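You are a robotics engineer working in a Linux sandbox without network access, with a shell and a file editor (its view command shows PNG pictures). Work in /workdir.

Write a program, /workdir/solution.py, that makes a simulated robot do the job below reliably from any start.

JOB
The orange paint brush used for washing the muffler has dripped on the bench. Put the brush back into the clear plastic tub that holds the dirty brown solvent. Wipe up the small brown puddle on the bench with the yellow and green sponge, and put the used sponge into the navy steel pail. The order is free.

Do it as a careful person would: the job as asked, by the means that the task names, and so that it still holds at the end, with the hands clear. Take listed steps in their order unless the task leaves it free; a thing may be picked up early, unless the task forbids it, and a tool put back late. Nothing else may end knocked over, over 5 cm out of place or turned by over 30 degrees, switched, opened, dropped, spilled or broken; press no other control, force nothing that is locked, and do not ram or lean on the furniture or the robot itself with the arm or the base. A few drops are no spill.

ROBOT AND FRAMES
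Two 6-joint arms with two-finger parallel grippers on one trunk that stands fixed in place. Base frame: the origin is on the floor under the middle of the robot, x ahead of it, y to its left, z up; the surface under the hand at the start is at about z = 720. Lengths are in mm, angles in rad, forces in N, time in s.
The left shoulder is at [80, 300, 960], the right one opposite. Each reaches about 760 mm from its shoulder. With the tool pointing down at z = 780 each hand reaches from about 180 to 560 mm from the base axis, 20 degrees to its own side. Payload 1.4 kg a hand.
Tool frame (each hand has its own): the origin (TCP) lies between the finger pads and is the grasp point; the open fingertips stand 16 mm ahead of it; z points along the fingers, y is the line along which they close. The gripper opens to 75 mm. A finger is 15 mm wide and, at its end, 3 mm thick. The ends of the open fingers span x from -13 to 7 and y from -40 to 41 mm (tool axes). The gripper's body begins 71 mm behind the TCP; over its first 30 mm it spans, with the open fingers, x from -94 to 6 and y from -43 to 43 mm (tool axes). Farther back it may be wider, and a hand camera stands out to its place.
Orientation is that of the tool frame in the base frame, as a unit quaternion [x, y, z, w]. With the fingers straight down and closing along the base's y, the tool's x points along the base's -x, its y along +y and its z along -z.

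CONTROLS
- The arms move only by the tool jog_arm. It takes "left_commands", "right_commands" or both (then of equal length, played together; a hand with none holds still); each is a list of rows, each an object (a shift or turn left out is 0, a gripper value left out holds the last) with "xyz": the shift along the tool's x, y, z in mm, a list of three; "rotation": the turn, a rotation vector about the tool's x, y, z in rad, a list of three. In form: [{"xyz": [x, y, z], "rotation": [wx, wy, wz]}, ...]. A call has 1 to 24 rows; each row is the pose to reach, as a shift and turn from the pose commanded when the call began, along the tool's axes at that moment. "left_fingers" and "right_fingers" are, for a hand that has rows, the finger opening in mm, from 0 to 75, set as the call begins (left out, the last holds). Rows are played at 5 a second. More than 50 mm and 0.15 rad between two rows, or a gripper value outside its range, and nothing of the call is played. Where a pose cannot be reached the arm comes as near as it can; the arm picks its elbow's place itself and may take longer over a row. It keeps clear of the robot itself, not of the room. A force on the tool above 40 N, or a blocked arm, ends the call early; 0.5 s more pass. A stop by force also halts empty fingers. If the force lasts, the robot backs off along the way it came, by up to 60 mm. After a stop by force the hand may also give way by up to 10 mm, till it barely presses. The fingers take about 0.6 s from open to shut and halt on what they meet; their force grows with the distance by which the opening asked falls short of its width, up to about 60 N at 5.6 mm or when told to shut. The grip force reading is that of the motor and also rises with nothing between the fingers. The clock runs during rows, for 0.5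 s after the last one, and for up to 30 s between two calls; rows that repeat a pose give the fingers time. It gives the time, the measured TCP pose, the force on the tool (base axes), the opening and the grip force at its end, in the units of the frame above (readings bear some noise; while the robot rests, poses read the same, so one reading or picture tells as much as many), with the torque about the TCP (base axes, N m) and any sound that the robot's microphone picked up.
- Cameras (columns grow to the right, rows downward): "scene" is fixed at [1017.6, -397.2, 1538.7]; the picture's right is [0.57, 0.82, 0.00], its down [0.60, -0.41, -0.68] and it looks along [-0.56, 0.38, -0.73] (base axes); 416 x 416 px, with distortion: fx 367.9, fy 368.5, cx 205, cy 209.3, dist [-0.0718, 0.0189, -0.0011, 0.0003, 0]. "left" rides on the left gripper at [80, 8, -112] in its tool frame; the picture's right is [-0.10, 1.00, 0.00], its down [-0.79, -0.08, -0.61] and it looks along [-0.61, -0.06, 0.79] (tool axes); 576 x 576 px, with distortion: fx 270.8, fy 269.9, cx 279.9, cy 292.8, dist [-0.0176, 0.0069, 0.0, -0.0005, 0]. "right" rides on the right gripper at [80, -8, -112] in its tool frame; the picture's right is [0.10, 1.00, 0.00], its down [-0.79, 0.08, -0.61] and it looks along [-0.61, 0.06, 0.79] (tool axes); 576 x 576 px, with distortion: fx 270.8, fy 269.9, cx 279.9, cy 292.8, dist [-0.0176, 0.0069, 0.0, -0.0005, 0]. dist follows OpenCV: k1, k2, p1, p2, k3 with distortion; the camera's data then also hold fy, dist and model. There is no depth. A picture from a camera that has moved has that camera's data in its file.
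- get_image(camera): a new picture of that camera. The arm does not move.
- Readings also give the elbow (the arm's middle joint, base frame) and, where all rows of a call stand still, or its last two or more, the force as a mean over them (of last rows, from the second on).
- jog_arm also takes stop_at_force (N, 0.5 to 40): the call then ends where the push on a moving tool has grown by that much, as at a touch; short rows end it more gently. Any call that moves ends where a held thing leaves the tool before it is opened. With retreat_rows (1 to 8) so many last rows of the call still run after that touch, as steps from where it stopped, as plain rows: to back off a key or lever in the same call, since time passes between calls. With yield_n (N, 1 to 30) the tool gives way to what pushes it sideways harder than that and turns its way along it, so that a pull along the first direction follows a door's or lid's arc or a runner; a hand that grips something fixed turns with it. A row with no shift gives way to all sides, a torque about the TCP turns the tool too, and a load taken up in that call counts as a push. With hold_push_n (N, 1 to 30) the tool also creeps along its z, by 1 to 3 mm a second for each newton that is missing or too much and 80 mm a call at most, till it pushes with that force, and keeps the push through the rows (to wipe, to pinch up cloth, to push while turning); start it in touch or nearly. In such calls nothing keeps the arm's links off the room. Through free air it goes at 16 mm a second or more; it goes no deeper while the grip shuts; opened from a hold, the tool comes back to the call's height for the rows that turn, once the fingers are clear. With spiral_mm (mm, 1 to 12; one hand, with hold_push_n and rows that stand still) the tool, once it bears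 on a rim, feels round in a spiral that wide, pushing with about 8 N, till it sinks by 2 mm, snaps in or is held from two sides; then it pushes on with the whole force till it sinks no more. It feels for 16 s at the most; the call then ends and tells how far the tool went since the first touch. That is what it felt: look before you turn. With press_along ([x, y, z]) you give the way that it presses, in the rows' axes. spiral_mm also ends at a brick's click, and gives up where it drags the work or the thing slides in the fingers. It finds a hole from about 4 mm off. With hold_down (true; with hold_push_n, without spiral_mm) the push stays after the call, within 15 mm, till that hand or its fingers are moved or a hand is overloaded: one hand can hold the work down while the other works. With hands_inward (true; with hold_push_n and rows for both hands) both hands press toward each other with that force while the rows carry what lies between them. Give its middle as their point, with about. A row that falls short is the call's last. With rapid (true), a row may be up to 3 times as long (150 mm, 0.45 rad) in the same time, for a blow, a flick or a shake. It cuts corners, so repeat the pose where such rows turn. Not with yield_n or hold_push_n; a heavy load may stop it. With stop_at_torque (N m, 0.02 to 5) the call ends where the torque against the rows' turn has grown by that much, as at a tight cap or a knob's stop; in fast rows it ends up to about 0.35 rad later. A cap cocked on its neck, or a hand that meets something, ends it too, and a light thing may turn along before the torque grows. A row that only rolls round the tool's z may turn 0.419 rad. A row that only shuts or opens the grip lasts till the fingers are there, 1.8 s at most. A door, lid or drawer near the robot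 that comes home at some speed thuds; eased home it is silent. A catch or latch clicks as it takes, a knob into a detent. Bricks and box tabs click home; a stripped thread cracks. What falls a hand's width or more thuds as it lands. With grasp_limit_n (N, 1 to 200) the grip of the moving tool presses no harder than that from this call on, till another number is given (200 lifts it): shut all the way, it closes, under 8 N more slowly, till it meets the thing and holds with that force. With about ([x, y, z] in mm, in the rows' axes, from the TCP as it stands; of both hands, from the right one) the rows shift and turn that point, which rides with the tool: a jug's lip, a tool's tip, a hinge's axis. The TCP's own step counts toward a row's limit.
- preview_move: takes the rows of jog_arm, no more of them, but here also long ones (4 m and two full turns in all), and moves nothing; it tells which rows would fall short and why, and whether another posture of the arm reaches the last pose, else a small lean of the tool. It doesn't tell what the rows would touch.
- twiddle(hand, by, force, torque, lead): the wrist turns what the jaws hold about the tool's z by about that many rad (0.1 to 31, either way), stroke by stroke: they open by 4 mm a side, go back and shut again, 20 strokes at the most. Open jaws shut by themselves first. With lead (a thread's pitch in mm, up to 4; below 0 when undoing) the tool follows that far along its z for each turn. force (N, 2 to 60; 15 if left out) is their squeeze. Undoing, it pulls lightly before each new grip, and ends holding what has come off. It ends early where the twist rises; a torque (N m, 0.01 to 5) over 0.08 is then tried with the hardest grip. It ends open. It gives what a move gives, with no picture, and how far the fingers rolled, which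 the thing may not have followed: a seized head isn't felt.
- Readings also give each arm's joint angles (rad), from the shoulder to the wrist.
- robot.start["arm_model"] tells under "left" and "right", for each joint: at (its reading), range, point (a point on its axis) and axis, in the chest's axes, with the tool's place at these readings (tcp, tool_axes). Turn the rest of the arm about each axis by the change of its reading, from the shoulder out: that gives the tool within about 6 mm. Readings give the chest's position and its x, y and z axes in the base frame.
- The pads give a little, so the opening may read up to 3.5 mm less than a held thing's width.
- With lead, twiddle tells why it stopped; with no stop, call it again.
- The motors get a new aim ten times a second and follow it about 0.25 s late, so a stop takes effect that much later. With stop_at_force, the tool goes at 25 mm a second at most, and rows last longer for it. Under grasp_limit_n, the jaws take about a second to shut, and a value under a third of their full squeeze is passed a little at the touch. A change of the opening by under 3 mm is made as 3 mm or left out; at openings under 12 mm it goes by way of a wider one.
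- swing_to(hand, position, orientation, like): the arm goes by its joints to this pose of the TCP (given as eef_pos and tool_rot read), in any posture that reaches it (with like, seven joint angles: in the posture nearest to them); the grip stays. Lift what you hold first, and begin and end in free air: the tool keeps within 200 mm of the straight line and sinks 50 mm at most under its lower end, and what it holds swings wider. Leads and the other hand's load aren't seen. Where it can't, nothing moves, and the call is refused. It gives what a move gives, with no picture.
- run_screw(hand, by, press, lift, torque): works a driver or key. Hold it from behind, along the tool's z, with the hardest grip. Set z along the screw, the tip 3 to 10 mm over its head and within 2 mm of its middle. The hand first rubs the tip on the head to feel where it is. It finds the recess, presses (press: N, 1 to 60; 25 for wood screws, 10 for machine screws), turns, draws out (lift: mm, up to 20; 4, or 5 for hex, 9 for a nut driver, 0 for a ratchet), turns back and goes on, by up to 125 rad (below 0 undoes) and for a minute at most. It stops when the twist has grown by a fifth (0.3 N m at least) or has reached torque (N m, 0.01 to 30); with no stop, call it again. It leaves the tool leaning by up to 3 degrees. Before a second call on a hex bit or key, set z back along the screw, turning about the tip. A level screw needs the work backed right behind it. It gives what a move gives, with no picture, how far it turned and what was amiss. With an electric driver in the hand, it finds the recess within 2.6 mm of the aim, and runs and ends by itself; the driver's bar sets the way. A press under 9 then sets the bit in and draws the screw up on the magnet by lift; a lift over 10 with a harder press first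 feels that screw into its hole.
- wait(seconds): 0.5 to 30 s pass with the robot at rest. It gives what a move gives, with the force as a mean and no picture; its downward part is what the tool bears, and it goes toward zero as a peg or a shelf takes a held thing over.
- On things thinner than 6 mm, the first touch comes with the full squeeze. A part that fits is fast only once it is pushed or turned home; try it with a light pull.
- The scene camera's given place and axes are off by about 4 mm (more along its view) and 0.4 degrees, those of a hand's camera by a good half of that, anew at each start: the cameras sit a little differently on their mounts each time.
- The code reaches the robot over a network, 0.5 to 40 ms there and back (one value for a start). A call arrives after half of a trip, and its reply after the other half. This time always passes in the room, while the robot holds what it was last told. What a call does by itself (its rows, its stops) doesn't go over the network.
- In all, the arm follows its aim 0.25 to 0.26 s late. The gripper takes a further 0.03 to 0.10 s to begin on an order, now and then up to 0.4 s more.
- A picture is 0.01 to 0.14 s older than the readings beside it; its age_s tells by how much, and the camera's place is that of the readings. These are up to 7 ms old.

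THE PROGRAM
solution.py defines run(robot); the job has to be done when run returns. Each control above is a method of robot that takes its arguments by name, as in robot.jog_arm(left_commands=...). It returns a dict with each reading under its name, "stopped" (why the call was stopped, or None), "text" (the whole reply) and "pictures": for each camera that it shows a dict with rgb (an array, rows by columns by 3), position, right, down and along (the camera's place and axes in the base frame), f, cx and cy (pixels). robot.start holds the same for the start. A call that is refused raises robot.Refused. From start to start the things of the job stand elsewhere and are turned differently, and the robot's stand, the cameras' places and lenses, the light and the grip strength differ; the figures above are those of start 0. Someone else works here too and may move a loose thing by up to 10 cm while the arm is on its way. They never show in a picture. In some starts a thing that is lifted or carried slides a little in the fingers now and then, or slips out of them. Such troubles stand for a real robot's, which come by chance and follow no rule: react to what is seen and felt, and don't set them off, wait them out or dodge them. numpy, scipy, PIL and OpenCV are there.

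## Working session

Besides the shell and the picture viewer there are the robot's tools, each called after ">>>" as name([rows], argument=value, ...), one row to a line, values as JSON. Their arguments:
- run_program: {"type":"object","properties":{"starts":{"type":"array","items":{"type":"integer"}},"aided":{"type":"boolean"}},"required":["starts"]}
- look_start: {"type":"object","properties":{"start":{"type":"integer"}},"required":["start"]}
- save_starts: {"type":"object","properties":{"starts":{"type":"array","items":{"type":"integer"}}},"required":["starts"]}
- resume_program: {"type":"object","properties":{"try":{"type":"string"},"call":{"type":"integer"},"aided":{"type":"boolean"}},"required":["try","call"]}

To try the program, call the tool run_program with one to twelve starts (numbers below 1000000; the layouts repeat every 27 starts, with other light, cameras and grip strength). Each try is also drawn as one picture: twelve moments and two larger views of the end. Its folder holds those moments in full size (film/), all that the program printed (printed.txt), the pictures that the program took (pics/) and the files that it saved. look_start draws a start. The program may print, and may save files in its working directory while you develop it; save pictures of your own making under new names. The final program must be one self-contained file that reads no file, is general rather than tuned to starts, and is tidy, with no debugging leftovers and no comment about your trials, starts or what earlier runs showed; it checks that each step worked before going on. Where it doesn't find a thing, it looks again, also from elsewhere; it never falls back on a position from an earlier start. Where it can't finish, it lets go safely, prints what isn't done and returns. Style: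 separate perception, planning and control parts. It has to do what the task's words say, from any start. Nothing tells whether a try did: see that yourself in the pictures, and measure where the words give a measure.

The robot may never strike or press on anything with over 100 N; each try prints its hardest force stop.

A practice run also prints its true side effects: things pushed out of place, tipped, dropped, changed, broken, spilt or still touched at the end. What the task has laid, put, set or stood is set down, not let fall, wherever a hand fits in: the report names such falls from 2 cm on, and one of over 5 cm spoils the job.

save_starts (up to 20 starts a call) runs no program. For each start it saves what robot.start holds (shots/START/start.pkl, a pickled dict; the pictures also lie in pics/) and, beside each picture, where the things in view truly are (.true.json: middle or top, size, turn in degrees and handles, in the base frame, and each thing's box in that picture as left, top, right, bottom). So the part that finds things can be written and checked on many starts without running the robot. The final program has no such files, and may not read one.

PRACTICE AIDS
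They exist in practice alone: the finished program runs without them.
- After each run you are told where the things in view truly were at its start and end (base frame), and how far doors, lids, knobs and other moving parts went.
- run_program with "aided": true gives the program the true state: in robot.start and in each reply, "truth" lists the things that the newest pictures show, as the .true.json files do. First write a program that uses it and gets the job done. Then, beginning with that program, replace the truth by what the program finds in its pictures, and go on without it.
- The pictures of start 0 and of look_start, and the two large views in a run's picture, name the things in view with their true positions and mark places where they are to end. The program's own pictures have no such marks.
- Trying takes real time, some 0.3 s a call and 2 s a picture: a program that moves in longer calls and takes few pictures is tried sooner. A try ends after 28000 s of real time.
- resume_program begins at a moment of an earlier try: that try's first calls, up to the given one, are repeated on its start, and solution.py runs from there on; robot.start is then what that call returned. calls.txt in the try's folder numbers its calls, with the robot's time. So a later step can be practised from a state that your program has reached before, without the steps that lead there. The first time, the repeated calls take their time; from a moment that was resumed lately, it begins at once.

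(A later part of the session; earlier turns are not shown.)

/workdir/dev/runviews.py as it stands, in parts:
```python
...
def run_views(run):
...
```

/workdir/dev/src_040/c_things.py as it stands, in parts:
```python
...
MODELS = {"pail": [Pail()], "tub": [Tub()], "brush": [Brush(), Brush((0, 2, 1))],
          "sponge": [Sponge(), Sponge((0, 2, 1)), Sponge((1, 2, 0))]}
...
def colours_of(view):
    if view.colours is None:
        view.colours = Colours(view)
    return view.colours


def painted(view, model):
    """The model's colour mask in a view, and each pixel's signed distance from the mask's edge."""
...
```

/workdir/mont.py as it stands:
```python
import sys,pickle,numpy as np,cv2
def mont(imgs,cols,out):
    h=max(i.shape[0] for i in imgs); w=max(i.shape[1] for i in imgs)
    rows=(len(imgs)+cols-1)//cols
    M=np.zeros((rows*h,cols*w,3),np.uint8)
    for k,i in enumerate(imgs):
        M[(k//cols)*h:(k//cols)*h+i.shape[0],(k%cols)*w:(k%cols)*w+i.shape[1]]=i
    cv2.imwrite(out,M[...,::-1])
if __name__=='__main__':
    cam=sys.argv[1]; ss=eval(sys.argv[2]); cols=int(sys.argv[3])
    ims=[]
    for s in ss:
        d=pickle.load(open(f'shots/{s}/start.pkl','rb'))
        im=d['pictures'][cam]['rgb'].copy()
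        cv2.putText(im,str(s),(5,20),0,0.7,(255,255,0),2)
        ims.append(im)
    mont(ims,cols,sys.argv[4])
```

```bash
cd /workdir && cat src/c_things.py
```

```text
# ======================================================================================
# Perception: finding the things by their colours and outlines
# ======================================================================================

class Colours:
    """How much redder, bluer and lighter than the bench each pixel is, on a log scale."""

    def __init__(self, view):
        levels = np.log(blur(view.rgb, 0.7) + 6.0)
        middle = Sheet((370.0, 800.0, -350.0, 270.0), 8.0).points(BENCH)
        seen = view.sees(middle)
        bench = view.sample(levels, middle)[seen] if seen.sum() > 200 else levels[view.open > 0]
        plain = np.median(bench - bench[:, 1:2], axis=0)
        near_plain = np.abs(bench - bench[:, 1:2] - plain).sum(axis=1) < 0.15
        levels = levels - np.median(bench[near_plain] if near_plain.any() else bench, axis=0)
        self.red, self.blue = levels[..., 0] - levels[..., 1], levels[..., 2] - levels[..., 1]
        self.light = levels.mean(axis=2)


def filled(mask, gap):
    """The mask with narrow gaps and all holes closed."""
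    mask = cv2.morphologyEx(mask.astype(np.uint8), cv2.MORPH_CLOSE, np.ones((gap, gap), np.uint8))
    outlines = cv2.findContours(mask, cv2.RETR_EXTERNAL, cv2.CHAIN_APPROX_SIMPLE)[0]
    return cv2.drawContours(np.zeros_like(mask), [line for line in outlines if cv2.contourArea(line) > 12], -1, 1, -1)


def hull_outline(corners, eye, count=72):
    """Points along the outline that a convex body shows to an eye."""
    along = corners.mean(axis=0) - eye
    across = np.linalg.svd(along[None])[2][1:]
    flat = (corners - eye) @ across.T / np.maximum((corners - eye) @ along, 1.0)[:, None]
    order = cv2.convexHull((flat * 1e5).astype(np.float32), returnPoints=False).ravel()
    order = np.r_[order, order[0]]
    run = np.r_[0, np.cumsum(np.linalg.norm(np.diff(flat[order], axis=0), axis=1))]
    spots = np.linspace(0, run[-1], count, endpoint=False)
    return np.array([np.interp(spots, run, corners[order, axis]) for axis in range(3)]).T


def rounded_box(length, width, low, high, corner):
    x, y = length / 2, width / 2
    ring = [(sx * a, sy * b) for sx in (1, -1) for sy in (1, -1) for a, b in ((x, y - corner), (x - corner, y))]
    return np.array([(a, b, z) for a, b in ring for z in (low, high)])


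class Model:
    """A thing's look. Its frame's origin rests at the height rest; turns are the ways that its patch may lie."""

    name, size, corners, rest, turns = "", None, None, BENCH, (0.0, math.pi / 2)
    least_seen = 0.68

    def outline(self, eye):
        return hull_outline(self.corners, eye)

    @staticmethod
    def edged(mask, colours):
        """The mask on whose edge the outline is to lie."""
        return mask

    def support(self, view, frame, outline):
        """How well the model's colour fills its outline."""
        inner = np.vstack([outline * share + outline.mean(axis=0) * (1 - share) for share in (0.4, 0.8)])
        seen = view.sees(inner)
        filling = view.sample(painted(view, self)[0], inner[None])[0] > 0
        return min(1.0, 0.25 + (np.sum(filling & seen) + 0.5) / (np.sum(seen) + 1.0))


class Sponge(Model):
    name = "sponge"

    def __init__(self, order=(0, 1, 2)):
        self.size = SPONGE_SIZE[list(order)]
        self.rest = BENCH + self.size[2] / 2
        self.corners = rounded_box(*self.size[:2], -self.size[2] / 2, self.size[2] / 2, 2.0)

    @staticmethod
    def paint(colours):
        green = (colours.red < -0.13) & (colours.blue < -0.08)
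        yellow = (colours.red < 0.3) & (colours.blue < -0.3) & (colours.light > -0.2)
        shaded = (colours.red < 0.06) & (colours.blue < -0.4) & (colours.light > -0.9)
        return filled(green | yellow | shaded, 3)


class Tub(Model):
    """The clear tub shows by as much of the solvent as is seen through its opening."""

    name, size, least_seen = "tub", TUB_SIZE, 0.55
    SURFACE, MOUTH = np.array([74.0, 43.0]), np.array([81.0, 49.5])
    corners = rounded_box(*2 * SURFACE, SOLVENT_LEVEL - 1.0, SOLVENT_LEVEL, 2.0)

    @staticmethod
    def paint(colours):
        brown = blur(1.5 * colours.red - 2.0 * colours.blue - 0.6 * colours.light, 0.8) > 0.6
        return filled(brown & (colours.blue < -0.08) & (colours.red < 0.42) & (colours.red > -0.05)
                      & (colours.light < -0.1), 5)

    def outline(self, eye):
        parts = []
        levels = (self.SURFACE, SOLVENT_LEVEL), (self.MOUTH, TUB_SIZE[2] - 2.0)
        for (halves, height), (other, other_height) in (levels, levels[::-1]):
            ring = hull_outline(rounded_box(*2 * halves, height, height, 2.0), np.array([0.0, 0.0, 1000.0]))
            crossing = ring + (eye - ring) * (other_height - height) / max(eye[2] - height, 1.0)
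            parts.append(ring[np.all(np.abs(crossing[:, :2]) < other, axis=1)])
        return np.vstack(parts)


class Pail(Model):
    """The navy pail is placed by its yellow rim."""

    name, size, turns = "pail", np.array([2 * PAIL_RADIUS, 2 * PAIL_RADIUS, PAIL_HEIGHT]), (0.0,)
    least_seen = 0.33
    RING = np.array([(math.cos(angle), math.sin(angle), 0.0) for angle in np.arange(60) * math.pi / 30])
    corners = np.vstack([RING * PAIL_RADIUS, RING * PAIL_RADIUS + UP * PAIL_HEIGHT])

    @staticmethod
    def paint(colours):
        red, blue = blur(colours.red, 1.0), blur(colours.blue, 1.0)
        navy = (blue > 0.15) & (np.abs(red) < 0.2) & (colours.light < -0.3) | (colours.light < -1.25) & (blue > 0.03)
        return filled(cv2.morphologyEx(navy.astype(np.uint8), cv2.MORPH_OPEN, np.ones((3, 3), np.uint8)), 11)

    @staticmethod
    def edged(mask, colours):
        rim = (colours.blue < -0.1) & (colours.red > -0.02) & (colours.red < 0.35) & (colours.light > -0.5)
        return rim.astype(np.uint8) & cv2.dilate(mask, np.ones((25, 25), np.uint8))

    def outline(self, eye):
        middle = self.RING * (PAIL_RADIUS + 0.6) + UP * (PAIL_HEIGHT - 1.3)
        across = np.cross(np.cross(UP, self.RING), middle - eye)
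        across *= RIM_BEAD / np.linalg.norm(across, axis=1)[:, None]
        return np.vstack([middle + across, middle - across])


class Brush(Model):
    """The brush shows by its orange handle. Its x axis points to the bristles; it lies flat or on its edge."""

    name, turns = "brush", (0.0, math.pi)
    STATIONS = np.linspace(-92.0, 18.0, 28)
    HALF_WIDTHS = np.interp(STATIONS, (-94, -86, -72, -58, -40, -20, -5, 2, 10, 18),
                            (2.5, 7.5, 11.0, 11.5, 10.0, 7.3, 7.0, 9.0, 13.5, 14.5))

    def __init__(self, order=(0, 1, 2)):
        self.order = list(order)
        self.size = BRUSH_SIZE[self.order]
        self.rest = BENCH + self.size[2] / 2
        self.corners = box_corners((-94, -11, -4), (20, 11, 4))[:, self.order]

    @staticmethod
    def paint(colours):
        return filled((colours.red > 0.3) & (colours.blue < -0.12) & (colours.light > 0.0), 3)

    def outline(self, eye):
        _, beside, above = eye[self.order]
        normal = np.array([-above, beside])
        halves = np.c_[self.HALF_WIDTHS, np.minimum(self.HALF_WIDTHS, 5.5)]
        edge = halves ** 2 * normal / np.linalg.norm(halves * normal, axis=1)[:, None]
        ends = [(x, share * width, 0.0) for x, width in ((-94.0, 1.5), (20.5, 8.0)) for share in np.linspace(-1, 1, 6)]
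        return np.vstack([np.c_[self.STATIONS, edge], np.c_[self.STATIONS, -edge], ends])[:, self.order]

    def support(self, view, frame, outline):
        """The ferrule and bristles, paler than what lies beside them, must be at the handle's broad end."""
        head = np.array([(x, y, 3.0) for x in range(28, 70, 6) for y in (-6, 0, 6)])[:, self.order]
        rows = np.array([apply(frame, head + (0.0, beside, 0.0)) for beside in (0.0, -30.0, 30.0)])
        seen, light = view.sees(rows[0]), view.sample(colours_of(view).light, rows)
        pale = light[0] > light[1:].min(axis=0) + 0.25
        return super().support(view, frame, outline) * (0.6 + 0.4 * (np.sum(pale & seen) + 0.7) / (np.sum(seen) + 1.0))


MODELS = {"pail": [Pail()], "tub": [Tub()], "brush": [Brush(), Brush((0, 2, 1))],
          "sponge": [Sponge(), Sponge((0, 2, 1)), Sponge((1, 2, 0))]}
STAINED = 0.07
ON_BENCH = np.array([60.0, 60.0, 0.01, 1e-4, 1e-4, 1.0])
ANYHOW = np.array([60.0, 60.0, 30.0, 0.05, 0.3, 1.0])
IN_HAND = np.array([12.0, 3.0, 3.0, 0.03, 0.25, 0.06])


class Sighting:
    """Where a thing was seen: agree is the share of its visible outline that fits, seen the share in view."""

    def __init__(self, model, frame, agree=1.0, seen=1.0, error=3.0):
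        self.model, self.frame, self.agree, self.seen, self.error = model, frame, agree, seen, error

    @property
    def place(self):
        return self.frame[:3, 3]

    @property
    def size(self):
        return self.model.size

    @property
    def merit(self):
        return self.agree * self.seen ** 0.3

    @property
    def sound(self):
        return self.agree > 0.76 and self.seen > self.model.least_seen and self.error < 9.0

    @property
    def firm(self):
        """Whether the sighting is good enough to overrule an earlier one.

        An unusual posture needs a close look. So does the brush, which from afar looks the same on the tub's rim.
        """
        if self.model is not MODELS[self.model.name][0]:
            return self.error < 3.5
        return self.error < 5.0 or self.agree > 0.95 and self.model.name != "brush"

    @property
    def on_bench(self):
        return abs(self.place[2] - self.model.rest) < 8.0

    @property
    def corners(self):
        """The corners of the whole thing."""
        if self.model.name == "pail":
            return apply(self.frame, Pail.corners)
        lift = UP * self.size[2] / 2 if self.model.name == "tub" else 0.0
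        return apply(self.frame, box_corners(-self.size / 2, self.size / 2) + lift)

    def turn_to(self, other):
        """The least rotation vector that brings the thing's length in line with the other sighting."""
        here, there = self.frame[:3, 0], other.frame[:3, 0]
        if self.model.name == "pail":
            return np.zeros(3)
        if self.model.name != "brush" and here @ there < 0:
            there = -there
        axis = np.cross(here, there)
        return axis * math.atan2(np.linalg.norm(axis), here @ there) / (np.linalg.norm(axis) + 1e-12)

    def apart(self, other):
        """The greatest distance by which the two sightings differ."""
        return float(np.linalg.norm(self.place - other.place) + np.linalg.norm(self.turn_to(other)) * self.size[0] / 2)

    def motion_to(self, other):
        """The motion that takes the thing from this sighting to the other."""
        return twist(np.r_[other.place, self.turn_to(other)]) @ pose(-self.place)


def colours_of(view):
    if view.colours is None:
        view.colours = Colours(view)
    return view.colours


def painted(view, model):
    """The model's colour mask in a view, and each pixel's signed distance from the mask's edge."""
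    if model.name not in view.masks:
        mask = model.paint(colours_of(view))
        edged = model.edged(mask, view.colours)
        outside, inside = (cv2.distanceTransform(part, cv2.DIST_L2, 5) for part in (1 - edged, edged))
        view.masks[model.name] = mask, blur(np.minimum(np.where(edged, 1.0 - inside, outside), 200.0), 0.6)
    return view.masks[model.name]


def behind_pail(eye, points, pail):
    """Whether the pail's wall stands between the eye and the points."""
    if pail is None:
        return np.zeros(len(points), bool)
    rise = np.clip((BENCH + PAIL_HEIGHT - points[:, 2:]) / np.maximum(eye[2] - points[:, 2:], 1.0), 0, 1)
    start, way = points[:, :2] - pail.place[:2], (eye - points)[:, :2] * rise
    share = np.clip(-np.sum(start * way, axis=1) / (np.sum(way * way, axis=1) + 1e-6), 0, 1)
    nearest = np.linalg.norm(start + way * share[:, None], axis=1)
    within = np.maximum(np.linalg.norm(start, axis=1), np.linalg.norm(start + way, axis=1)) < PAIL_RADIUS - 8.0
    return (nearest < PAIL_RADIUS + 5.0) & ~within


def fit_outline(model, views, start, spread, pail=None):
    """Moves the model from start, as far as spread allows, till its outline lies on its colour's edge."""
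    frame = start
    nudges = np.diag([1.0, 1.0, 1.0, 0.01, 0.01, 0.01])
    for tolerance in (25.0, 20.0, 15.0, 10.0, 7.0, 5.0, 3.5, 2.5, 2.0, 2.0):
        normal, gradient = np.diag(spread ** -2.0), difference(start, frame) * spread ** -2.0
        frames = [frame] + [frame @ twist(nudge) for nudge in nudges]
        fits, shares = [], []
        for view in views:
            local = model.outline(apply(inverse(frame), view.position))
            if len(local) < 20:
                continue
            points = np.array([apply(each, local) for each in frames])
            seen = view.sees(points[0]) & ~behind_pail(view.position, points[0], pail)
            if seen.sum() < 8:
                continue
            pixel = np.linalg.norm(points[0, seen] - view.position, axis=1) / view.focal
            gaps = view.sample(painted(view, model)[1], points[:, seen]) * pixel
            slopes = (gaps[1:] - gaps[0]).T / nudges.diagonal()
            weight = 1 / ((1.5 + 2.5 * pixel) ** 2 * (1 + (gaps[0] / (tolerance + 0.5 * pixel)) ** 2) ** 2)
            normal = normal + slopes.T @ (slopes * weight[:, None])
            gradient = gradient + slopes.T @ (gaps[0] * weight)
            allowed = 1.5 + 1.2 * pixel + 0.012 * model.size[1]
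            fits.append(np.mean(1 / (1 + (gaps[0] / allowed) ** 4)) * model.support(view, frame, points[0]))
            shares.append(seen.mean())
        if not fits:
            return None
        step = -np.linalg.solve(normal, gradient)
        frame = frame @ twist(step / max(1.0, np.linalg.norm(step[:3]) / 25.0, np.linalg.norm(step[3:]) / 0.35))
        if tolerance == 5.0 and max(fits) < 0.25:
            return None
    error = math.sqrt(np.trace(np.linalg.inv(normal)[:3, :3])) + 0.8 * min(
        float(view.footprint(frame[:3, 3])) for view in views)
    return Sighting(model, frame, float(np.average(fits, weights=shares)), max(shares), error)


def guesses(model, view, lift=0.0):
    """First poses for the model: one for each patch of its colour and each way that it may be turned."""
    _, labels, facts, _ = cv2.connectedComponentsWithStats(painted(view, model)[0] * view.open)
    middle = model.corners.mean(axis=0)
    patches = []
    for label in np.argsort(-facts[1:, cv2.CC_STAT_AREA])[:10] + 1:
        pixels = np.argwhere(labels == label)[:, ::-1]
        points = view.land(view.rays(pixels[::len(pixels) // 300 + 1]), model.rest + middle[2] + lift)[:, :2]
        centre = np.median(points, axis=0)
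        if not (WORK_AREA[0] - 50 < centre[0] < WORK_AREA[1] and WORK_AREA[2] - 50 < centre[1] < WORK_AREA[3]):
            continue
        centre = points[np.linalg.norm(points - centre, axis=1) < 250.0].mean(axis=0)
        expected = view.project(model.corners - middle + np.r_[centre, model.rest + middle[2] + lift])
        share = len(pixels) / (cv2.contourArea(cv2.convexHull(expected.astype(np.float32))) + 1.0)
        if 0.2 < share < 3.0:
            _, sides, angle = cv2.minAreaRect(points.astype(np.float32))
            patches.append((centre, math.radians(angle) + (math.pi / 2 if sides[0] < sides[1] else 0.0)))
    return [flat_pose(*centre, yaw + extra, model.rest + lift) @ pose((-middle[0], 0, 0))
            for centre, yaw in patches[:3] for extra in model.turns]


def best_fit(name, views, starts, spread, pail=None):
    """The thing in its usual posture, unless another fits clearly better, or None. starts(model) gives first poses."""
    found = None
    for model in MODELS[name]:
        fits = (fit_outline(model, views, start, spread, pail) for start in starts(model))
        best = max((fit for fit in fits if fit is not None and fit.sound), key=lambda fit: fit.merit, default=None)
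        if best is not None and (found is None or best.agree > found.agree + 0.1):
            found = best
        if found is not None and found.agree > 0.85:
            break
    return found


def find_on_bench(name, view, last=None, pail=None):
    """The thing as it rests on the bench in this view, or None."""
    def starts(model):
        known = [] if last is None else [flat_pose(*last.place[:2], yaw_of(last.frame), model.rest)]
        return guesses(model, view) + known

    return best_fit(name, [view], starts, ON_BENCH, pail)


def find_near(view, expected, spread, pail=None):
    """The thing close to where it is expected, even if much of it is hidden, or None."""
    found = fit_outline(expected.model, [view], expected.frame, spread, pail)
    if found is not None and found.agree > 0.7 and found.seen > 0.15 and found.error < 9.0:
        return found if np.linalg.norm(found.place - expected.place) < 20.0 else None
    return None


def find_anyhow(name, views, known=()):
    """The thing in any place and slant, from several views at once, or None."""
    def starts(model):
        return [*known, *(start for view in views[:2] for lift in (0.0, 45.0) for start in guesses(model, view, lift))]

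    return best_fit(name, views, starts, ANYHOW)


def brush_in_tub(brush, tub):
    """Whether the brush's middle lies within the tub and one of its ends reaches far down into it."""
    handle, middle, bristles = apply(inverse(tub.frame) @ brush.frame, [(-75.0, 0, 0), (0, 0, 0), (75.0, 0, 0)])
    low = min(handle, bristles, key=lambda end: end[2])
    return bool(np.all(np.abs([middle[:2], low[:2]]) < TUB_SIZE[:2] / 2) and low[2] < 40.0)


def sponge_in_pail(view, pail):
    """Whether the sponge's colours show on the pail's floor."""
    sheet = Sheet.around(pail.place, PAIL_RADIUS, 3.0)
    top = BENCH + SPONGE_SIZE[2]
    points = sheet.points(top)
    mouth = points + (view.position - points) * (BENCH + PAIL_HEIGHT - top) / (view.position[2] - top)
    shows = view.sees(points) & (view.sample(painted(view, MODELS["sponge"][0])[0], points) > 0)
    for level in (points, mouth):
        shows &= np.linalg.norm(level[..., :2] - pail.place[:2], axis=-1) < PAIL_RADIUS - 10.0
    return np.sum(shows) * sheet.cell ** 2 > 800.0


def brown_stain(views, sheet, things):
    """How much browner than the bench each cell of the sheet is in most views, and in how many it shows."""
    points, layers = sheet.points(BENCH), []
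    for view in views:
        covered = cv2.dilate(painted(view, MODELS["sponge"][0])[0] * 255, np.ones((7, 7), np.uint8))
        for thing in things:
            cv2.fillConvexPoly(covered, cv2.convexHull(view.project(thing.corners).astype(np.int32)), 255)
        colours = colours_of(view)
        usable = (view.sees(points) & (view.footprint(points) < 4.5) & (view.sample(colours.light, points) < 0.45)
                  & (view.sample(cv2.dilate(covered, np.ones((7, 7), np.uint8)), points) == 0))
        brown = -view.sample(colours.blue, points) * (np.abs(view.sample(colours.red, points) - 0.03) < 0.14)
        layers.append(np.where(usable, masked_blur(brown, usable, 2.0 / sheet.cell), np.nan))
    layers = np.sort(layers, axis=0)
    counts = np.sum(~np.isnan(layers), axis=0)
    middle = np.take_along_axis(layers, np.maximum([(counts - 1) // 2, counts // 2], 0), axis=0)
    return np.nan_to_num(middle.mean(axis=0)), counts


def find_puddle(views, things, bench):
    """Points all over the largest brown patch on the bench, or None."""
    sheet = Sheet(cell=2.0)
    brown, counts = brown_stain(views, sheet, things)
    on_bench = bench.margin(sheet.points(BENCH).reshape(-1, 3)).reshape(brown.shape) > -5.0
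    mask = cv2.morphologyEx(((brown > STAINED) & (counts >= 2) & on_bench).astype(np.uint8),
                            cv2.MORPH_OPEN, np.ones((4, 4), np.uint8))
    count, labels = cv2.connectedComponents(filled(mask, 5))
    patches = [sheet.to_bench(np.argwhere(labels == label)[:, ::-1]) for label in range(1, count)]
    patches = [patch for patch in patches
               if len(patch) * sheet.cell ** 2 > 1200.0 and np.ptp(patch, axis=0).max() < 220.0]
    return max(patches, key=len, default=None)


def puddle_remains(views, things, puddle):
    """Points all over what is left of the puddle, or None if too little of its place is in view."""
    sheet = Sheet.around(puddle.mean(axis=0), 120.0, 2.0)
    brown, counts = brown_stain(views, sheet, things)
    place = np.zeros(brown.shape, np.uint8)
    place[tuple(np.clip(np.round(sheet.to_cells(puddle)).astype(int), 0, len(brown) - 1).T[::-1])] = 1
    if np.mean(counts[place > 0] > 0) < 0.8:
        return None
    stained = (brown > STAINED) & (counts > 0) & (cv2.dilate(place, np.ones((21, 21), np.uint8)) > 0)
    stained = cv2.morphologyEx(stained.astype(np.uint8), cv2.MORPH_OPEN, np.ones((4, 4), np.uint8))
    return sheet.to_bench(np.argwhere(stained)[:, ::-1])


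class BenchOutline:
    """The part of the bench top that the pictures prove: the hull of the marks that lie in its plane."""

    def __init__(self, calibration):
        marks = [np.array([[420.0, 0.0], [440.0, 20.0], [440.0, -20.0]])]
        for a, b, rays_a, rays_b in calibration.pairs:
            first, second = calibration.views[a], calibration.views[b]
            here, there = first.land(rays_a, BENCH)[:, :2], second.land(rays_b, BENCH)[:, :2]
            if np.linalg.norm(first.position - second.position) > 60.0:
                marks.append(here[np.linalg.norm(here - there, axis=1) < 2.5])
        self.sides = ConvexHull(np.vstack(marks)).equations

    def margin(self, points):
        """How far points lie inside the outline."""
        return -np.max(points[:, :2] @ self.sides[:, :2].T + self.sides[:, 2], axis=1)
```

```bash
cd /workdir && cat pn.py; ls dev; cat src/b_camera.py
```

```text
import sys,glob,cv2,numpy as np
from mont import mont
# pn.py SIZE run:look,look ...   (look numbers as in log.txt; f<k> = film frame)
S=int(sys.argv[1]); ims=[]
for a in sys.argv[2:]:
    run,ks=a.split(':'); d=glob.glob(f'runs/{run.replace("_","_start")}')[0]
    fs=sorted(glob.glob(d+'/pics/*.png'),key=lambda f:int(f.split('/')[-1].split('_')[0]))[2:]; fl=sorted(glob.glob(d+'/film/*'))
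    for k in ks.split(','):
        f=fl[int(k[1:])] if k[0]=='f' else fs[int(k)]
        im=cv2.resize(cv2.imread(f)[...,::-1],(S,S),interpolation=cv2.INTER_AREA); im=(255*(im/255.)**.7).astype(np.uint8).copy(); cv2.putText(im,run[4:]+' '+k+' '+f.split('/')[-1][:-4],(4,14),0,.5,(255,255,0),1); ims.append(im)
mont(ims,min(len(ims),1600//S),'v/a.png')
ba.py
bafit.py
cam.py
camerr.py
col.py
common.py
data.py
dbg.py
defl.npy
drags.py
e1.py
e2.py
e3.py
e4.py
e5.py
e6.py
e7.py
exp.py
exp_drag.py
exp_drop.py
exp_drop2.py
exp_grip.py
exp_head.py
exp_hook.py
fake.py
fk.sh
lay.py
lib.py
meas.py
mon.sh
mosaic.py
pail1.py
reach1.py
rt.py
runscene.py
runviews.py
sc108.pkl
sc109.pkl
sc110.pkl
sc111.pkl
sc112.pkl
sc113.pkl
sc114.pkl
sc115.pkl
sc116.pkl
sc117.pkl
sc118.pkl
sc119.pkl
sc120.pkl
sc121.pkl
sc122.pkl
sc123.pkl
sc124.pkl
sc125.pkl
sc126.pkl
sc127.pkl
sc128.pkl
sc129.pkl
sc130.pkl
sc131.pkl
sc132.pkl
sc133.pkl
sc134.pkl
scenes.py
shade0.pkl
shade1.pkl
shape.py
slips.py
src_019
src_021
src_023
src_031
src_034
src_035
src_038
src_040
stat.py
sum.sh
t10803.py
t118.py
tany.py
tany2.py
tcal.py
tcal2.py
tdefl.py
tdet.py
tdrag.py
tdrag2.py
tdrag3.py
tdrag4.py
tedge.py
tfirm.py
tg.py
tg2.py
tlow.py
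tmount.py
tpale.py
tplan.py
tpud.py
tpush.py
tshade.py
tshade2.py
tshade3.py
tspare.py
ttub.py
twipe.py
unused.py
vgrasp.py
vis.py
vrem.py
vwipe.py
x1.py
# ======================================================================================
# Perception: pictures and calibration
# ======================================================================================

WORK_AREA = (220.0, 900.0, -500.0, 440.0)


class Sheet:
    """A level grid of points over the bench on which pictures are laid out."""

    def __init__(self, area=WORK_AREA, cell=1.0):
        self.corner, self.cell = np.array([area[0], area[2]]), cell
        self.x, self.y = np.meshgrid(np.arange(area[0], area[1], cell), np.arange(area[2], area[3], cell))

    @classmethod
    def around(cls, point, half, cell=1.0):
        return cls((point[0] - half, point[0] + half, point[1] - half, point[1] + half), cell)

    def points(self, height):
        return np.stack([self.x, self.y, np.full_like(self.x, height)], axis=-1)

    def to_bench(self, cells):
        return self.corner + np.asarray(cells, float) * self.cell

    def to_cells(self, points):
        return (np.asarray(points, float)[..., :2] - self.corner) / self.cell


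class View:
    """One picture with its lens and its camera's pose, which the calibration refines."""

    def __init__(self, camera, picture):
        self.camera = camera
        self.rgb = np.ascontiguousarray(picture["rgb"], dtype=np.uint8)
        u, _, v = np.linalg.svd(np.array([picture["right"], picture["down"], picture["along"]], float).T)
        self.given = pose(picture["position"], u @ v)
        self.pose = self.given
        self.focal = float(picture["f"])
        self.lens = np.array([[self.focal, 0, picture["cx"]],
                              [0, picture.get("fy", self.focal), picture["cy"]], [0, 0, 1]], float)
        self.distortion = np.array(picture.get("dist", np.zeros(5)), float)
        self.open = np.ones(self.rgb.shape[:2], np.uint8)
        self.joints, self.colours, self.masks, self.found = None, None, {}, {}

    @property
    def position(self):
        return self.pose[:3, 3]

    def project(self, points):
        local = (np.asarray(points, float) - self.position) @ self.pose[:3, :3]
        depth = np.maximum(local[..., 2], 1e-3)
        x, y = np.clip(local[..., 0] / depth, -1.6, 1.6), np.clip(local[..., 1] / depth, -1.6, 1.6)
        k1, k2, p1, p2, k3 = self.distortion
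        r = x * x + y * y
        radial = 1 + r * (k1 + r * (k2 + r * k3))
        column = self.lens[0, 0] * (x * radial + 2 * p1 * x * y + p2 * (r + 2 * x * x)) + self.lens[0, 2]
        row = self.lens[1, 1] * (y * radial + p1 * (r + 2 * y * y) + 2 * p2 * x * y) + self.lens[1, 2]
        return np.where(local[..., 2:] > 1.0, np.stack([column, row], axis=-1), -1000.0)

    def rays(self, pixels):
        """The directions of pixels in the camera's axes."""
        flat = cv2.undistortPoints(np.array(pixels, float).reshape(-1, 1, 2), self.lens, self.distortion)
        return np.c_[flat.reshape(-1, 2), np.ones(len(flat))]

    def land(self, rays, height):
        """Where rays meet the level plane at that height."""
        directions = rays @ self.pose[:3, :3].T
        return self.position + directions * ((height - self.position[2]) / np.minimum(directions[:, 2:], -1e-3))

    def sample(self, image, points):
        """The image's values at a two-dimensional array of points in space; 0 outside."""
        pixels = self.project(points).astype(np.float32)
        return cv2.remap(image, pixels[..., 0], pixels[..., 1], cv2.INTER_LINEAR)

    def sees(self, points):
        """Whether points fall in the picture and clear of the camera's own hand."""
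        points = np.asarray(points, float)
        grid = points if points.ndim == 3 else points.reshape(1, -1, 3)
        return (self.sample(self.open * 255, grid) == 255).reshape(points.shape[:-1])

    def footprint(self, points):
        """The length that one pixel covers on a level surface at these points."""
        offset = np.asarray(points, float) - self.position
        return np.sum(offset ** 2, axis=-1) / (self.focal * np.maximum(-offset[..., 2], 1.0))

    def hide(self, points, grow=3):
        """Marks the outline of a convex body as hidden."""
        local = (points - self.position) @ self.pose[:3, :3]
        pixels = self.project(points[local[:, 2] > 5.0])
        if len(pixels) >= 3:
            hull = cv2.convexHull(pixels.astype(np.int32))
            cv2.fillConvexPoly(self.open, hull, 0)
            cv2.polylines(self.open, [hull], True, 0, 2 * grow)

    def hide_balls(self, balls):
        """Marks balls (x, y, z, radius) as hidden."""
        depths = (balls[:, :3] - self.position) @ self.pose[:3, 2]
        for pixel, depth, radius in zip(self.project(balls[:, :3]), depths, balls[:, 3]):
            if depth > 40.0:
                cv2.circle(self.open, (int(pixel[0]), int(pixel[1])), int(self.focal * (radius + 8.0) / depth), 0, -1)


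def blur(image, sigma):
    return cv2.GaussianBlur(np.asarray(image, np.float32), (0, 0), sigma)


def masked_blur(image, mask, sigma):
    return blur(image * mask, sigma) / (blur(mask, sigma) + 1e-6)


class Calibration:
    """Fits the arms' joint offsets and the cameras' mounts so that all pictures agree on the bench's marks."""

    HAND_SPREAD = np.r_[np.radians([1.5, 0.8, 1.2, 1.5, 1.5, 1.5]), 2.5, 2.5, 3.0, np.radians([0.3] * 3)]
    SCENE_SPREAD = np.r_[4.0, 4.0, 8.0, np.radians([0.4] * 3)]
    HAND_PLAY = np.r_[1.2, 1.2, 1.2, np.radians([0.25] * 3)]
    SCENE_PLAY = np.r_[0.05, 0.05, 0.05, np.radians([0.005] * 3)]
    SLOTS = {"left": slice(0, 12), "right": slice(12, 24), "scene": slice(24, 30)}
    PARTNERS = 7

    def __init__(self, mounts):
        self.mounts = mounts
        self.spread = np.r_[self.HAND_SPREAD, self.HAND_SPREAD, self.SCENE_SPREAD]
        self.errors = np.zeros(len(self.spread))
        self.views, self.marks, self.pairs = [], [], []
        self.sheet = Sheet(cell=1.25)
        self.sift = cv2.SIFT_create(1200, contrastThreshold=0.02)

    def joint_offsets(self, hand):
        return self.errors[self.SLOTS[hand]][:6]

    def true_pose(self, hand, read):
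        return tool_pose(hand, solve_joints(hand, read)[0] + self.joint_offsets(hand))

    def read_pose(self, hand, true):
        return tool_pose(hand, solve_joints(hand, true)[0] - self.joint_offsets(hand))

    def camera_mount(self, hand):
        return self.mounts[hand] @ twist(self.errors[self.SLOTS[hand]][6:])

    def predict(self, view, errors=None):
        own = (self.errors if errors is None else errors)[self.SLOTS[view.camera]]
        if view.camera == "scene":
            return view.given @ twist(own)
        return tool_pose(view.camera, view.joints + own[:6]) @ self.mounts[view.camera] @ twist(own[6:])

    def add(self, view):
        marks = self._find_marks(view)
        if marks is None:
            return
        found = [(other, self._match(view, marks, other)) for other in range(len(self.views))
                 if "scene" != view.camera or "scene" != self.views[other].camera]
        found = sorted((item for item in found if item[1] is not None),
                       key=lambda item: (self.views[item[0]].camera != "scene", -len(item[1][0])))
        for other, (mine, theirs) in found[:self.PARTNERS]:
            self.pairs.append((len(self.views), other, marks[0][mine], self.marks[other][0][theirs]))
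        self.views.append(view)
        self.marks.append(marks)

    def _find_marks(self, view):
        points = self.sheet.points(BENCH)
        usable = view.sees(points) & (view.footprint(points) < 5.0)
        usable = cv2.erode(usable.astype(np.uint8), np.ones((7, 7), np.uint8))
        grey = cv2.cvtColor(view.rgb, cv2.COLOR_RGB2GRAY).astype(np.float32)
        shade = blur(np.log(view.sample(blur(grey, 0.6), points) + 8.0), 0.8)
        detail = np.clip(128 + 500 * (shade - masked_blur(shade, usable, 12)) * usable, 0, 255).astype(np.uint8)
        spots = {}
        for spot in self.sift.detect(detail, usable):
            spot.angle = 0.0
            spots[spot.pt] = spot
        if len(spots) < 12:
            return None
        spots, looks = self.sift.compute(detail, list(spots.values()))
        places = self.sheet.to_bench([spot.pt for spot in spots])
        return view.rays(view.project(np.c_[places, np.full(len(places), BENCH)])), looks

    def _match(self, view, marks, other):
        here = view.land(marks[0], BENCH)[:, :2]
        there = self.views[other].land(self.marks[other][0], BENCH)[:, :2]
        a, b = marks[1], self.marks[other][1]
        unlike = np.sum(a * a, axis=1)[:, None] + np.sum(b * b, axis=1) - 2 * a @ b.T
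        apart = np.sum(here ** 2, axis=1)[:, None] + np.sum(there ** 2, axis=1) - 2 * here @ there.T
        unlike[apart > 70.0 ** 2] = 1e8
        best, second = np.partition(unlike, 1, axis=1)[:, :2].T
        mine = np.flatnonzero((best < 0.64 * second) & (best < 330.0 ** 2))
        if len(mine) < 12:
            return None
        theirs = np.argmin(unlike[mine], axis=1)
        _, agree = cv2.findHomography(here[mine], there[theirs], cv2.RANSAC, 2.0)
        if agree is None or agree.sum() < 12:
            return None
        keep = np.flatnonzero(agree)
        keep = keep[::len(keep) // 60 + 1]
        return mine[keep], theirs[keep]

    @staticmethod
    def _landing(view, rays):
        """Where rays meet the bench, how that changes with the camera's pose, and its blur."""
        points = view.land(rays, BENCH)
        arms = points - view.position
        axes = view.pose[:3, :3].T
        motion = np.concatenate([np.broadcast_to(axes, (len(arms), 3, 3)), np.cross(axes, arms[:, None])], axis=1)
        slide = motion[..., :2] - motion[..., 2:] * (arms[:, :2] / arms[:, 2:])[:, None]
        return points[:, :2], slide.transpose(0, 2, 1), view.footprint(points)

    def solve(self, rounds=7):
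        shared = len(self.errors)
        size = shared + 6 * len(self.views)
        block = [np.arange(6) + shared + 6 * index for index in range(len(self.views))]
        for left_over in reversed(range(rounds)):
            normal, gradient = np.zeros((size, size)), np.zeros(size)

            def account(columns, slopes, misfit):
                normal[np.ix_(columns, columns)] += slopes.T @ slopes
                gradient[columns] += slopes.T @ misfit

            account(np.arange(shared), np.diag(1 / self.spread), self.errors / self.spread)
            for view, columns in zip(self.views, block):
                play = self.SCENE_PLAY if view.camera == "scene" else self.HAND_PLAY
                own = np.arange(shared)[self.SLOTS[view.camera]]
                expected = self.predict(view)
                slopes = np.array([difference(expected, self.predict(view, self.errors + nudge)) / nudge.sum()
                                   for nudge in np.diag(self.spread * 0.05)[own]]).T
                account(np.r_[own, columns], np.c_[-slopes, np.eye(6)] / play[:, None],
                        difference(expected, view.pose) / play)
            tolerance = max(1.0, 2.5 ** (left_over - 2))
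            for a, b, rays_a, rays_b in self.pairs:
                place_a, slope_a, blur_a = self._landing(self.views[a], rays_a)
                place_b, slope_b, blur_b = self._landing(self.views[b], rays_b)
                noise = 0.5 + 0.4 * np.hypot(blur_a, blur_b)
                gap = np.linalg.norm(place_a - place_b, axis=1) / (noise * tolerance)
                weight = 1 / (noise * np.sqrt(1 + gap ** 2))
                slopes = np.concatenate([slope_a, -slope_b], axis=2) * weight[:, None, None]
                account(np.r_[block[a], block[b]], slopes.reshape(-1, 12),
                        ((place_a - place_b) * weight[:, None]).ravel())
            step = -np.linalg.solve(normal, gradient)
            self.errors = self.errors + step[:shared]
            for view, columns in zip(self.views, block):
                view.pose = view.pose @ twist(step[columns])


def hide_own_hand(view, tool, width):
    for side in (1, -1):
        view.hide(apply(tool, finger_corners(side, width)), grow=6)
    view.hide(apply(tool, box_corners((-94, -46, -101), (6, 46, -65))), grow=7)
    view.hide(apply(tool, box_corners((-75, -35, -200), (-10, 35, -90))), grow=9)
```

```bash
cd /workdir && python pn.py 530 043_54026:17,18,21,23,25,f11
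```

```text
(no output)
```

View /workdir/v/a.png

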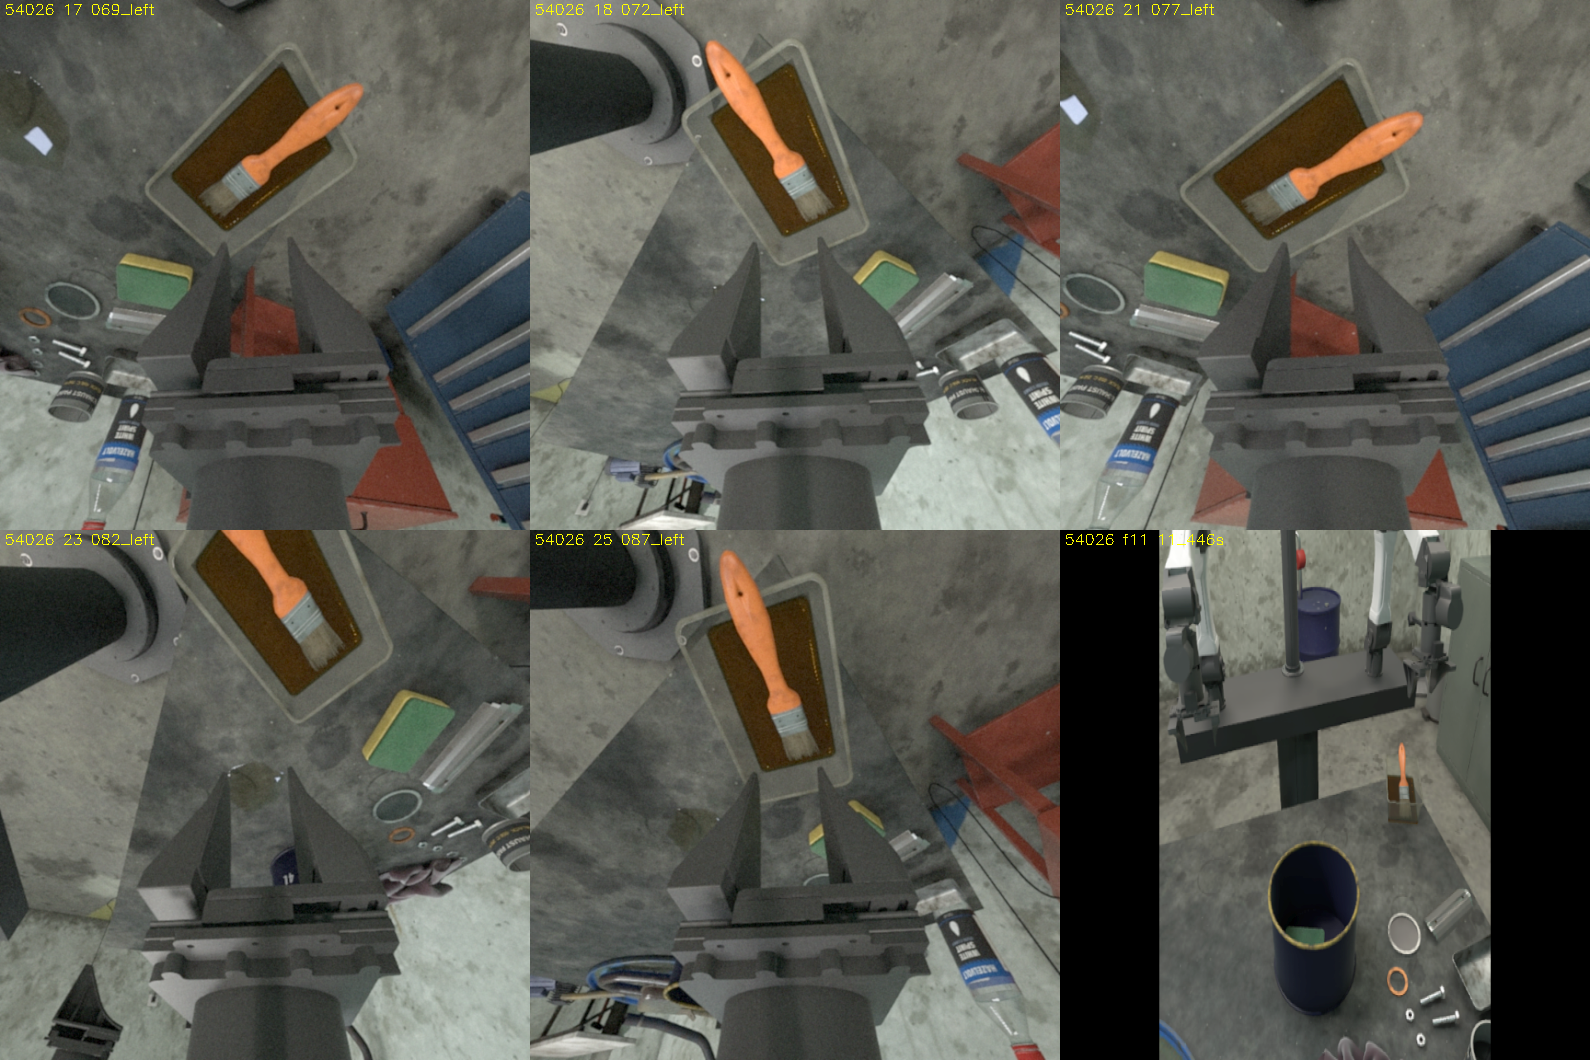

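```bash
cd /workdir && cat dev/runviews.py; cat dev/tpale.py; cat dev/tany2.py | head -40; cat mont.py
```

```text
import sys; sys.path.insert(0,'/workdir/dev'); from data import *; exec(load('abcde'))
np.set_printoptions(precision=2,suppress=True,linewidth=200)
def run_views(run):
    d=glob.glob(f'/workdir/runs/{run.replace("_","_start")}')[0]
    fs=sorted(glob.glob(d+'/pics/*.png'),key=lambda f:int(f.split('/')[-1].split('_')[0])); D=pickle.load(open(d+'/views.pkl','rb')); V=[]
    for i,x in enumerate(D):
        f=fs[i] if i>2 else [g for g in fs[:3] if x['camera'] in g.split('/')[-1]][0]
        v=View.__new__(View); v.__dict__.update(x); v.rgb=np.ascontiguousarray(cv2.imread(f)[...,::-1]); v.open=np.unpackbits(x['open']).reshape(v.rgb.shape[:2]); v.colours=None; v.masks={}
        v.found={n:Sighting(MODELS[n][0],f) for n,f in v.found.items()}
        V.append(v)
    return V
def checks(run):
    d=glob.glob(f'/workdir/runs/{run.replace("_","_start")}')[0]; out=[]; L=[]
    import re
    for l in open(d+'/log.txt'):
        m=re.match(r'\s+LOOK (\d+) (left|right)',l)
        if m: L.append(int(m[1])+2)
        if l.startswith('>> wipe_puddle'): L=[]
        if '= puddle_remains' in l and 'None' not in l: out.append((L,l.split()[-1]))
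    return out
def survey_things(V):
    T={}
    for v in V[:9]:
        if v.camera!='scene': T.update(v.found)
    return T
def puddle_of(V):
    class B: margin=staticmethod(lambda p:np.where((p[:,0]>330)&(p[:,0]<650)&(np.abs(p[:,1])<200),9.,-9.))
    return find_puddle(V[:9],list(survey_things(V).values()),B)
import os
exec(open('/workdir/dev/runviews.py').read())
def share(m,view,frame,kind):
    head=np.array([(x,y,3.0) for x in range(28,70,6) for y in (-6,0,6)])[:,m.order]
    P=np.array([apply(frame,head+(0,b,0)) for b in (0,-30,30)]); seen=view.sees(P[0]); L=view.sample(colours_of(view).light,P)
    pale={'abs':L[0]>.15,'min':L[0]>L[1:].min(0)+.15,'min25':L[0]>L[1:].min(0)+.25,'mean':L[0]>L[1:].mean(0)+.15,'max':L[0]>L[1:].max(0)+.1}[kind]
    return (np.sum(pale&seen)+.7)/(np.sum(seen)+1) if seen.sum()>10 else np.nan
K=['abs','min','min25','mean','max']; R={}
runs=sorted(d.split('/')[-1].replace('_start','_') for d in glob.glob('/workdir/runs/03[3-9]_*') if os.path.exists(d+'/views.pkl'))
for r in runs[::2]+['039_18915','035_16223']:
    try: V=run_views(r)
    except Exception as e: continue
    for v in V[:60]:
        t=v.truth.get('brush')
        if not t: continue
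        edge=45<t.get('tilt',0)<135; m=MODELS['brush'][edge]; z=t['centre'][2]
        if z>780: continue
        slant=0 if z<742 else .35
        T=pose(t['centre'],turn('z',np.radians(t['yaw']))@turn('y',slant))
        f=fit_outline(m,[v],T,np.array([30,30,.01,1e-4,1e-4,.3]))
        if f is None or f.seen<.7 or f.agree<.5 or np.linalg.norm(f.place-T[:3,3])>25: continue
        rev=f.frame@pose((-74,0,0),turn('z',np.pi))
        R.setdefault((v.camera=='scene',edge,slant>0),[]).append([[share(m,v,F,k) for k in K] for F in (f.frame,rev)])
for k,a in sorted(R.items()):
    a=np.array(a); print('scene,edge,tub',k,len(a))
    for i,n in enumerate(K): print('   ',n.ljust(6),'true',np.nanpercentile(a[:,0,i],[2,10,50]),'rev',np.nanpercentile(a[:,1,i],[50,90,98]),'wrong',np.mean(a[:,1,i]>a[:,0,i]-.1).round(3))
exec(open('/workdir/dev/runviews.py').read())
def d(b): return 'None' if b is None else 'm%d a%.2f s%.2f e%.1f %s y%.0f p%.0f'%(MODELS['brush'].index(b.model),b.agree,b.seen,b.error,b.place.round(0),np.degrees(yaw_of(b.frame)),np.degrees(np.arcsin(b.frame[2,0])))
V=run_views('039_18915'); m=MODELS['brush'][1]
T=pose((452,206,771),turn('z',np.radians(52))@turn('y',np.radians(23)))
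ims=[]
for ks in [(29,28),(35,34,33),(37,36,35)]:
    vs=[V[k+2] for k in ks]; f=fit_outline(m,vs,T,ANYHOW); print(ks,d(f),[d(fit_outline(m,vs,s,ANYHOW)) for v in vs[:2] for l in (0,45) for s in guesses(m,v,l)])
    for v in vs[:2]:
        o=apply(f.frame,m.outline(apply(inverse(f.frame),v.position))); print('   sup',Model.support(m,v,f.frame,o),m.support(v,f.frame,o))
        im=cv2.resize(v.rgb,None,fx=2,fy=2); im[cv2.resize(painted(v,m)[0],None,fx=2,fy=2)>0,2]=255
        P=v.project(o)*2
        for p in P: cv2.circle(im,(int(p[0]),int(p[1])),1,(0,255,0),-1)
        c=P.mean(0).astype(int); c=np.clip(c,250,1152-250); ims.append(im[c[1]-250:c[1]+250,c[0]-250:c[0]+250])
sys.path.insert(0,'/workdir'); from mont import mont; mont(ims,3,'/workdir/v/a.png')
import sys,pickle,numpy as np,cv2
def mont(imgs,cols,out):
    h=max(i.shape[0] for i in imgs); w=max(i.shape[1] for i in imgs)
    rows=(len(imgs)+cols-1)//cols
    M=np.zeros((rows*h,cols*w,3),np.uint8)
    for k,i in enumerate(imgs):
        M[(k//cols)*h:(k//cols)*h+i.shape[0],(k%cols)*w:(k%cols)*w+i.shape[1]]=i
    cv2.imwrite(out,M[...,::-1])
if __name__=='__main__':
    cam=sys.argv[1]; ss=eval(sys.argv[2]); cols=int(sys.argv[3])
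    ims=[]
    for s in ss:
        d=pickle.load(open(f'shots/{s}/start.pkl','rb'))
        im=d['pictures'][cam]['rgb'].copy()
        cv2.putText(im,str(s),(5,20),0,0.7,(255,255,0),2)
        ims.append(im)
    mont(ims,cols,sys.argv[4])
```

```bash
cd /workdir && cat > dev/tmask.py <<'EOF'
exec(open('/workdir/dev/runviews.py').read())
sys.path.insert(0,'/workdir'); from mont import mont
ims=[]
for a in sys.argv[1:]:
    run,ks=a.split(':'); V=run_views(run)
    for k in ks.split(','):
        v=V[int(k)+2]; m=MODELS['brush'][0]; im=v.rgb.copy(); mk=painted(v,m)[0]
        c=colours_of(v)
        core=(c.red>0.5)&(c.light>0.5); br=(mk>0)&~(cv2.dilate(core.astype(np.uint8),np.ones((9,9)))>0)
        print(run,k,'core',[np.percentile(x[core],[5,50,95]) for x in (c.red,c.blue,c.light)] if core.any() else None,'rest',br.sum(),[np.percentile(x[br],[5,50,95]) for x in (c.red,c.blue,c.light)] if br.any() else None)
        im[mk>0,2]=255; ims.append(cv2.resize(im,(530,530)))
mont(ims,3,'/workdir/v/a.png')
EOF
grep -n -B4 'find_anyhow None' runs/043_start54024/log.txt | grep LOOK | cut -c1-200; python dev/tmask.py 043_54026:17,18,21 043_54024:12,13,16
```

```text
54-  LOOK 13 left R1.7/2.3 sponge [561.6 123.6 736. ] y46 a0.98 s0.71 e3.7
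56-  LOOK 14 left R1.9/2.9 sponge [547.3 122.7 736. ] y50 a0.99 s0.47 e3.9
64-  LOOK 17 left R1.3/1.9 sponge [558.6 123.6 736. ] y46 a0.82 s1.00 e3.4
66-  LOOK 18 left R2.0/2.6 sponge [550.3 106.  736. ] y49 a1.00 s0.54 e3.9
043_54026 17 core [array([0.6 , 0.69, 0.72]), array([-0.66, -0.55, -0.34]), array([0.51, 0.57, 0.74])] rest 300 [array([0.32, 0.64, 0.72]), array([-0.66, -0.45, -0.13]), array([0.02, 0.23, 0.44])]
043_54026 18 core [array([0.57, 0.67, 0.71]), array([-0.61, -0.5 , -0.31]), array([0.51, 0.59, 0.73])] rest 441 [array([0.38, 0.7 , 0.74]), array([-0.71, -0.64, -0.22]), array([0.03, 0.2 , 0.39])]
043_54026 21 core [array([0.6 , 0.69, 0.71]), array([-0.65, -0.55, -0.34]), array([0.5 , 0.55, 0.71])] rest 514 [array([0.33, 0.68, 0.72]), array([-0.68, -0.59, -0.24]), array([0.04, 0.33, 0.45])]
043_54024 12 core [array([0.57, 0.7 , 0.76]), array([-0.7 , -0.55, -0.3 ]), array([0.53, 0.72, 0.97])] rest 871 [array([0.49, 0.73, 0.8 ]), array([-0.76, -0.58, -0.31]), array([0.02, 0.21, 0.43])]
043_54024 13 core [array([0.58, 0.69, 0.73]), array([-0.68, -0.57, -0.34]), array([0.55, 0.73, 0.93])] rest 516 [array([0.34, 0.74, 0.82]), array([-0.31, -0.18, -0.13]), array([-0.02,  0.03,  0.26])]
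043_54024 16 core [array([0.58, 0.68, 0.72]), array([-0.68, -0.57, -0.35]), array([0.52, 0.65, 0.85])] rest 273 [array([0.39, 0.61, 0.72]), array([-0.35, -0.14, -0.12]), array([0.  , 0.08, 0.28])]
```

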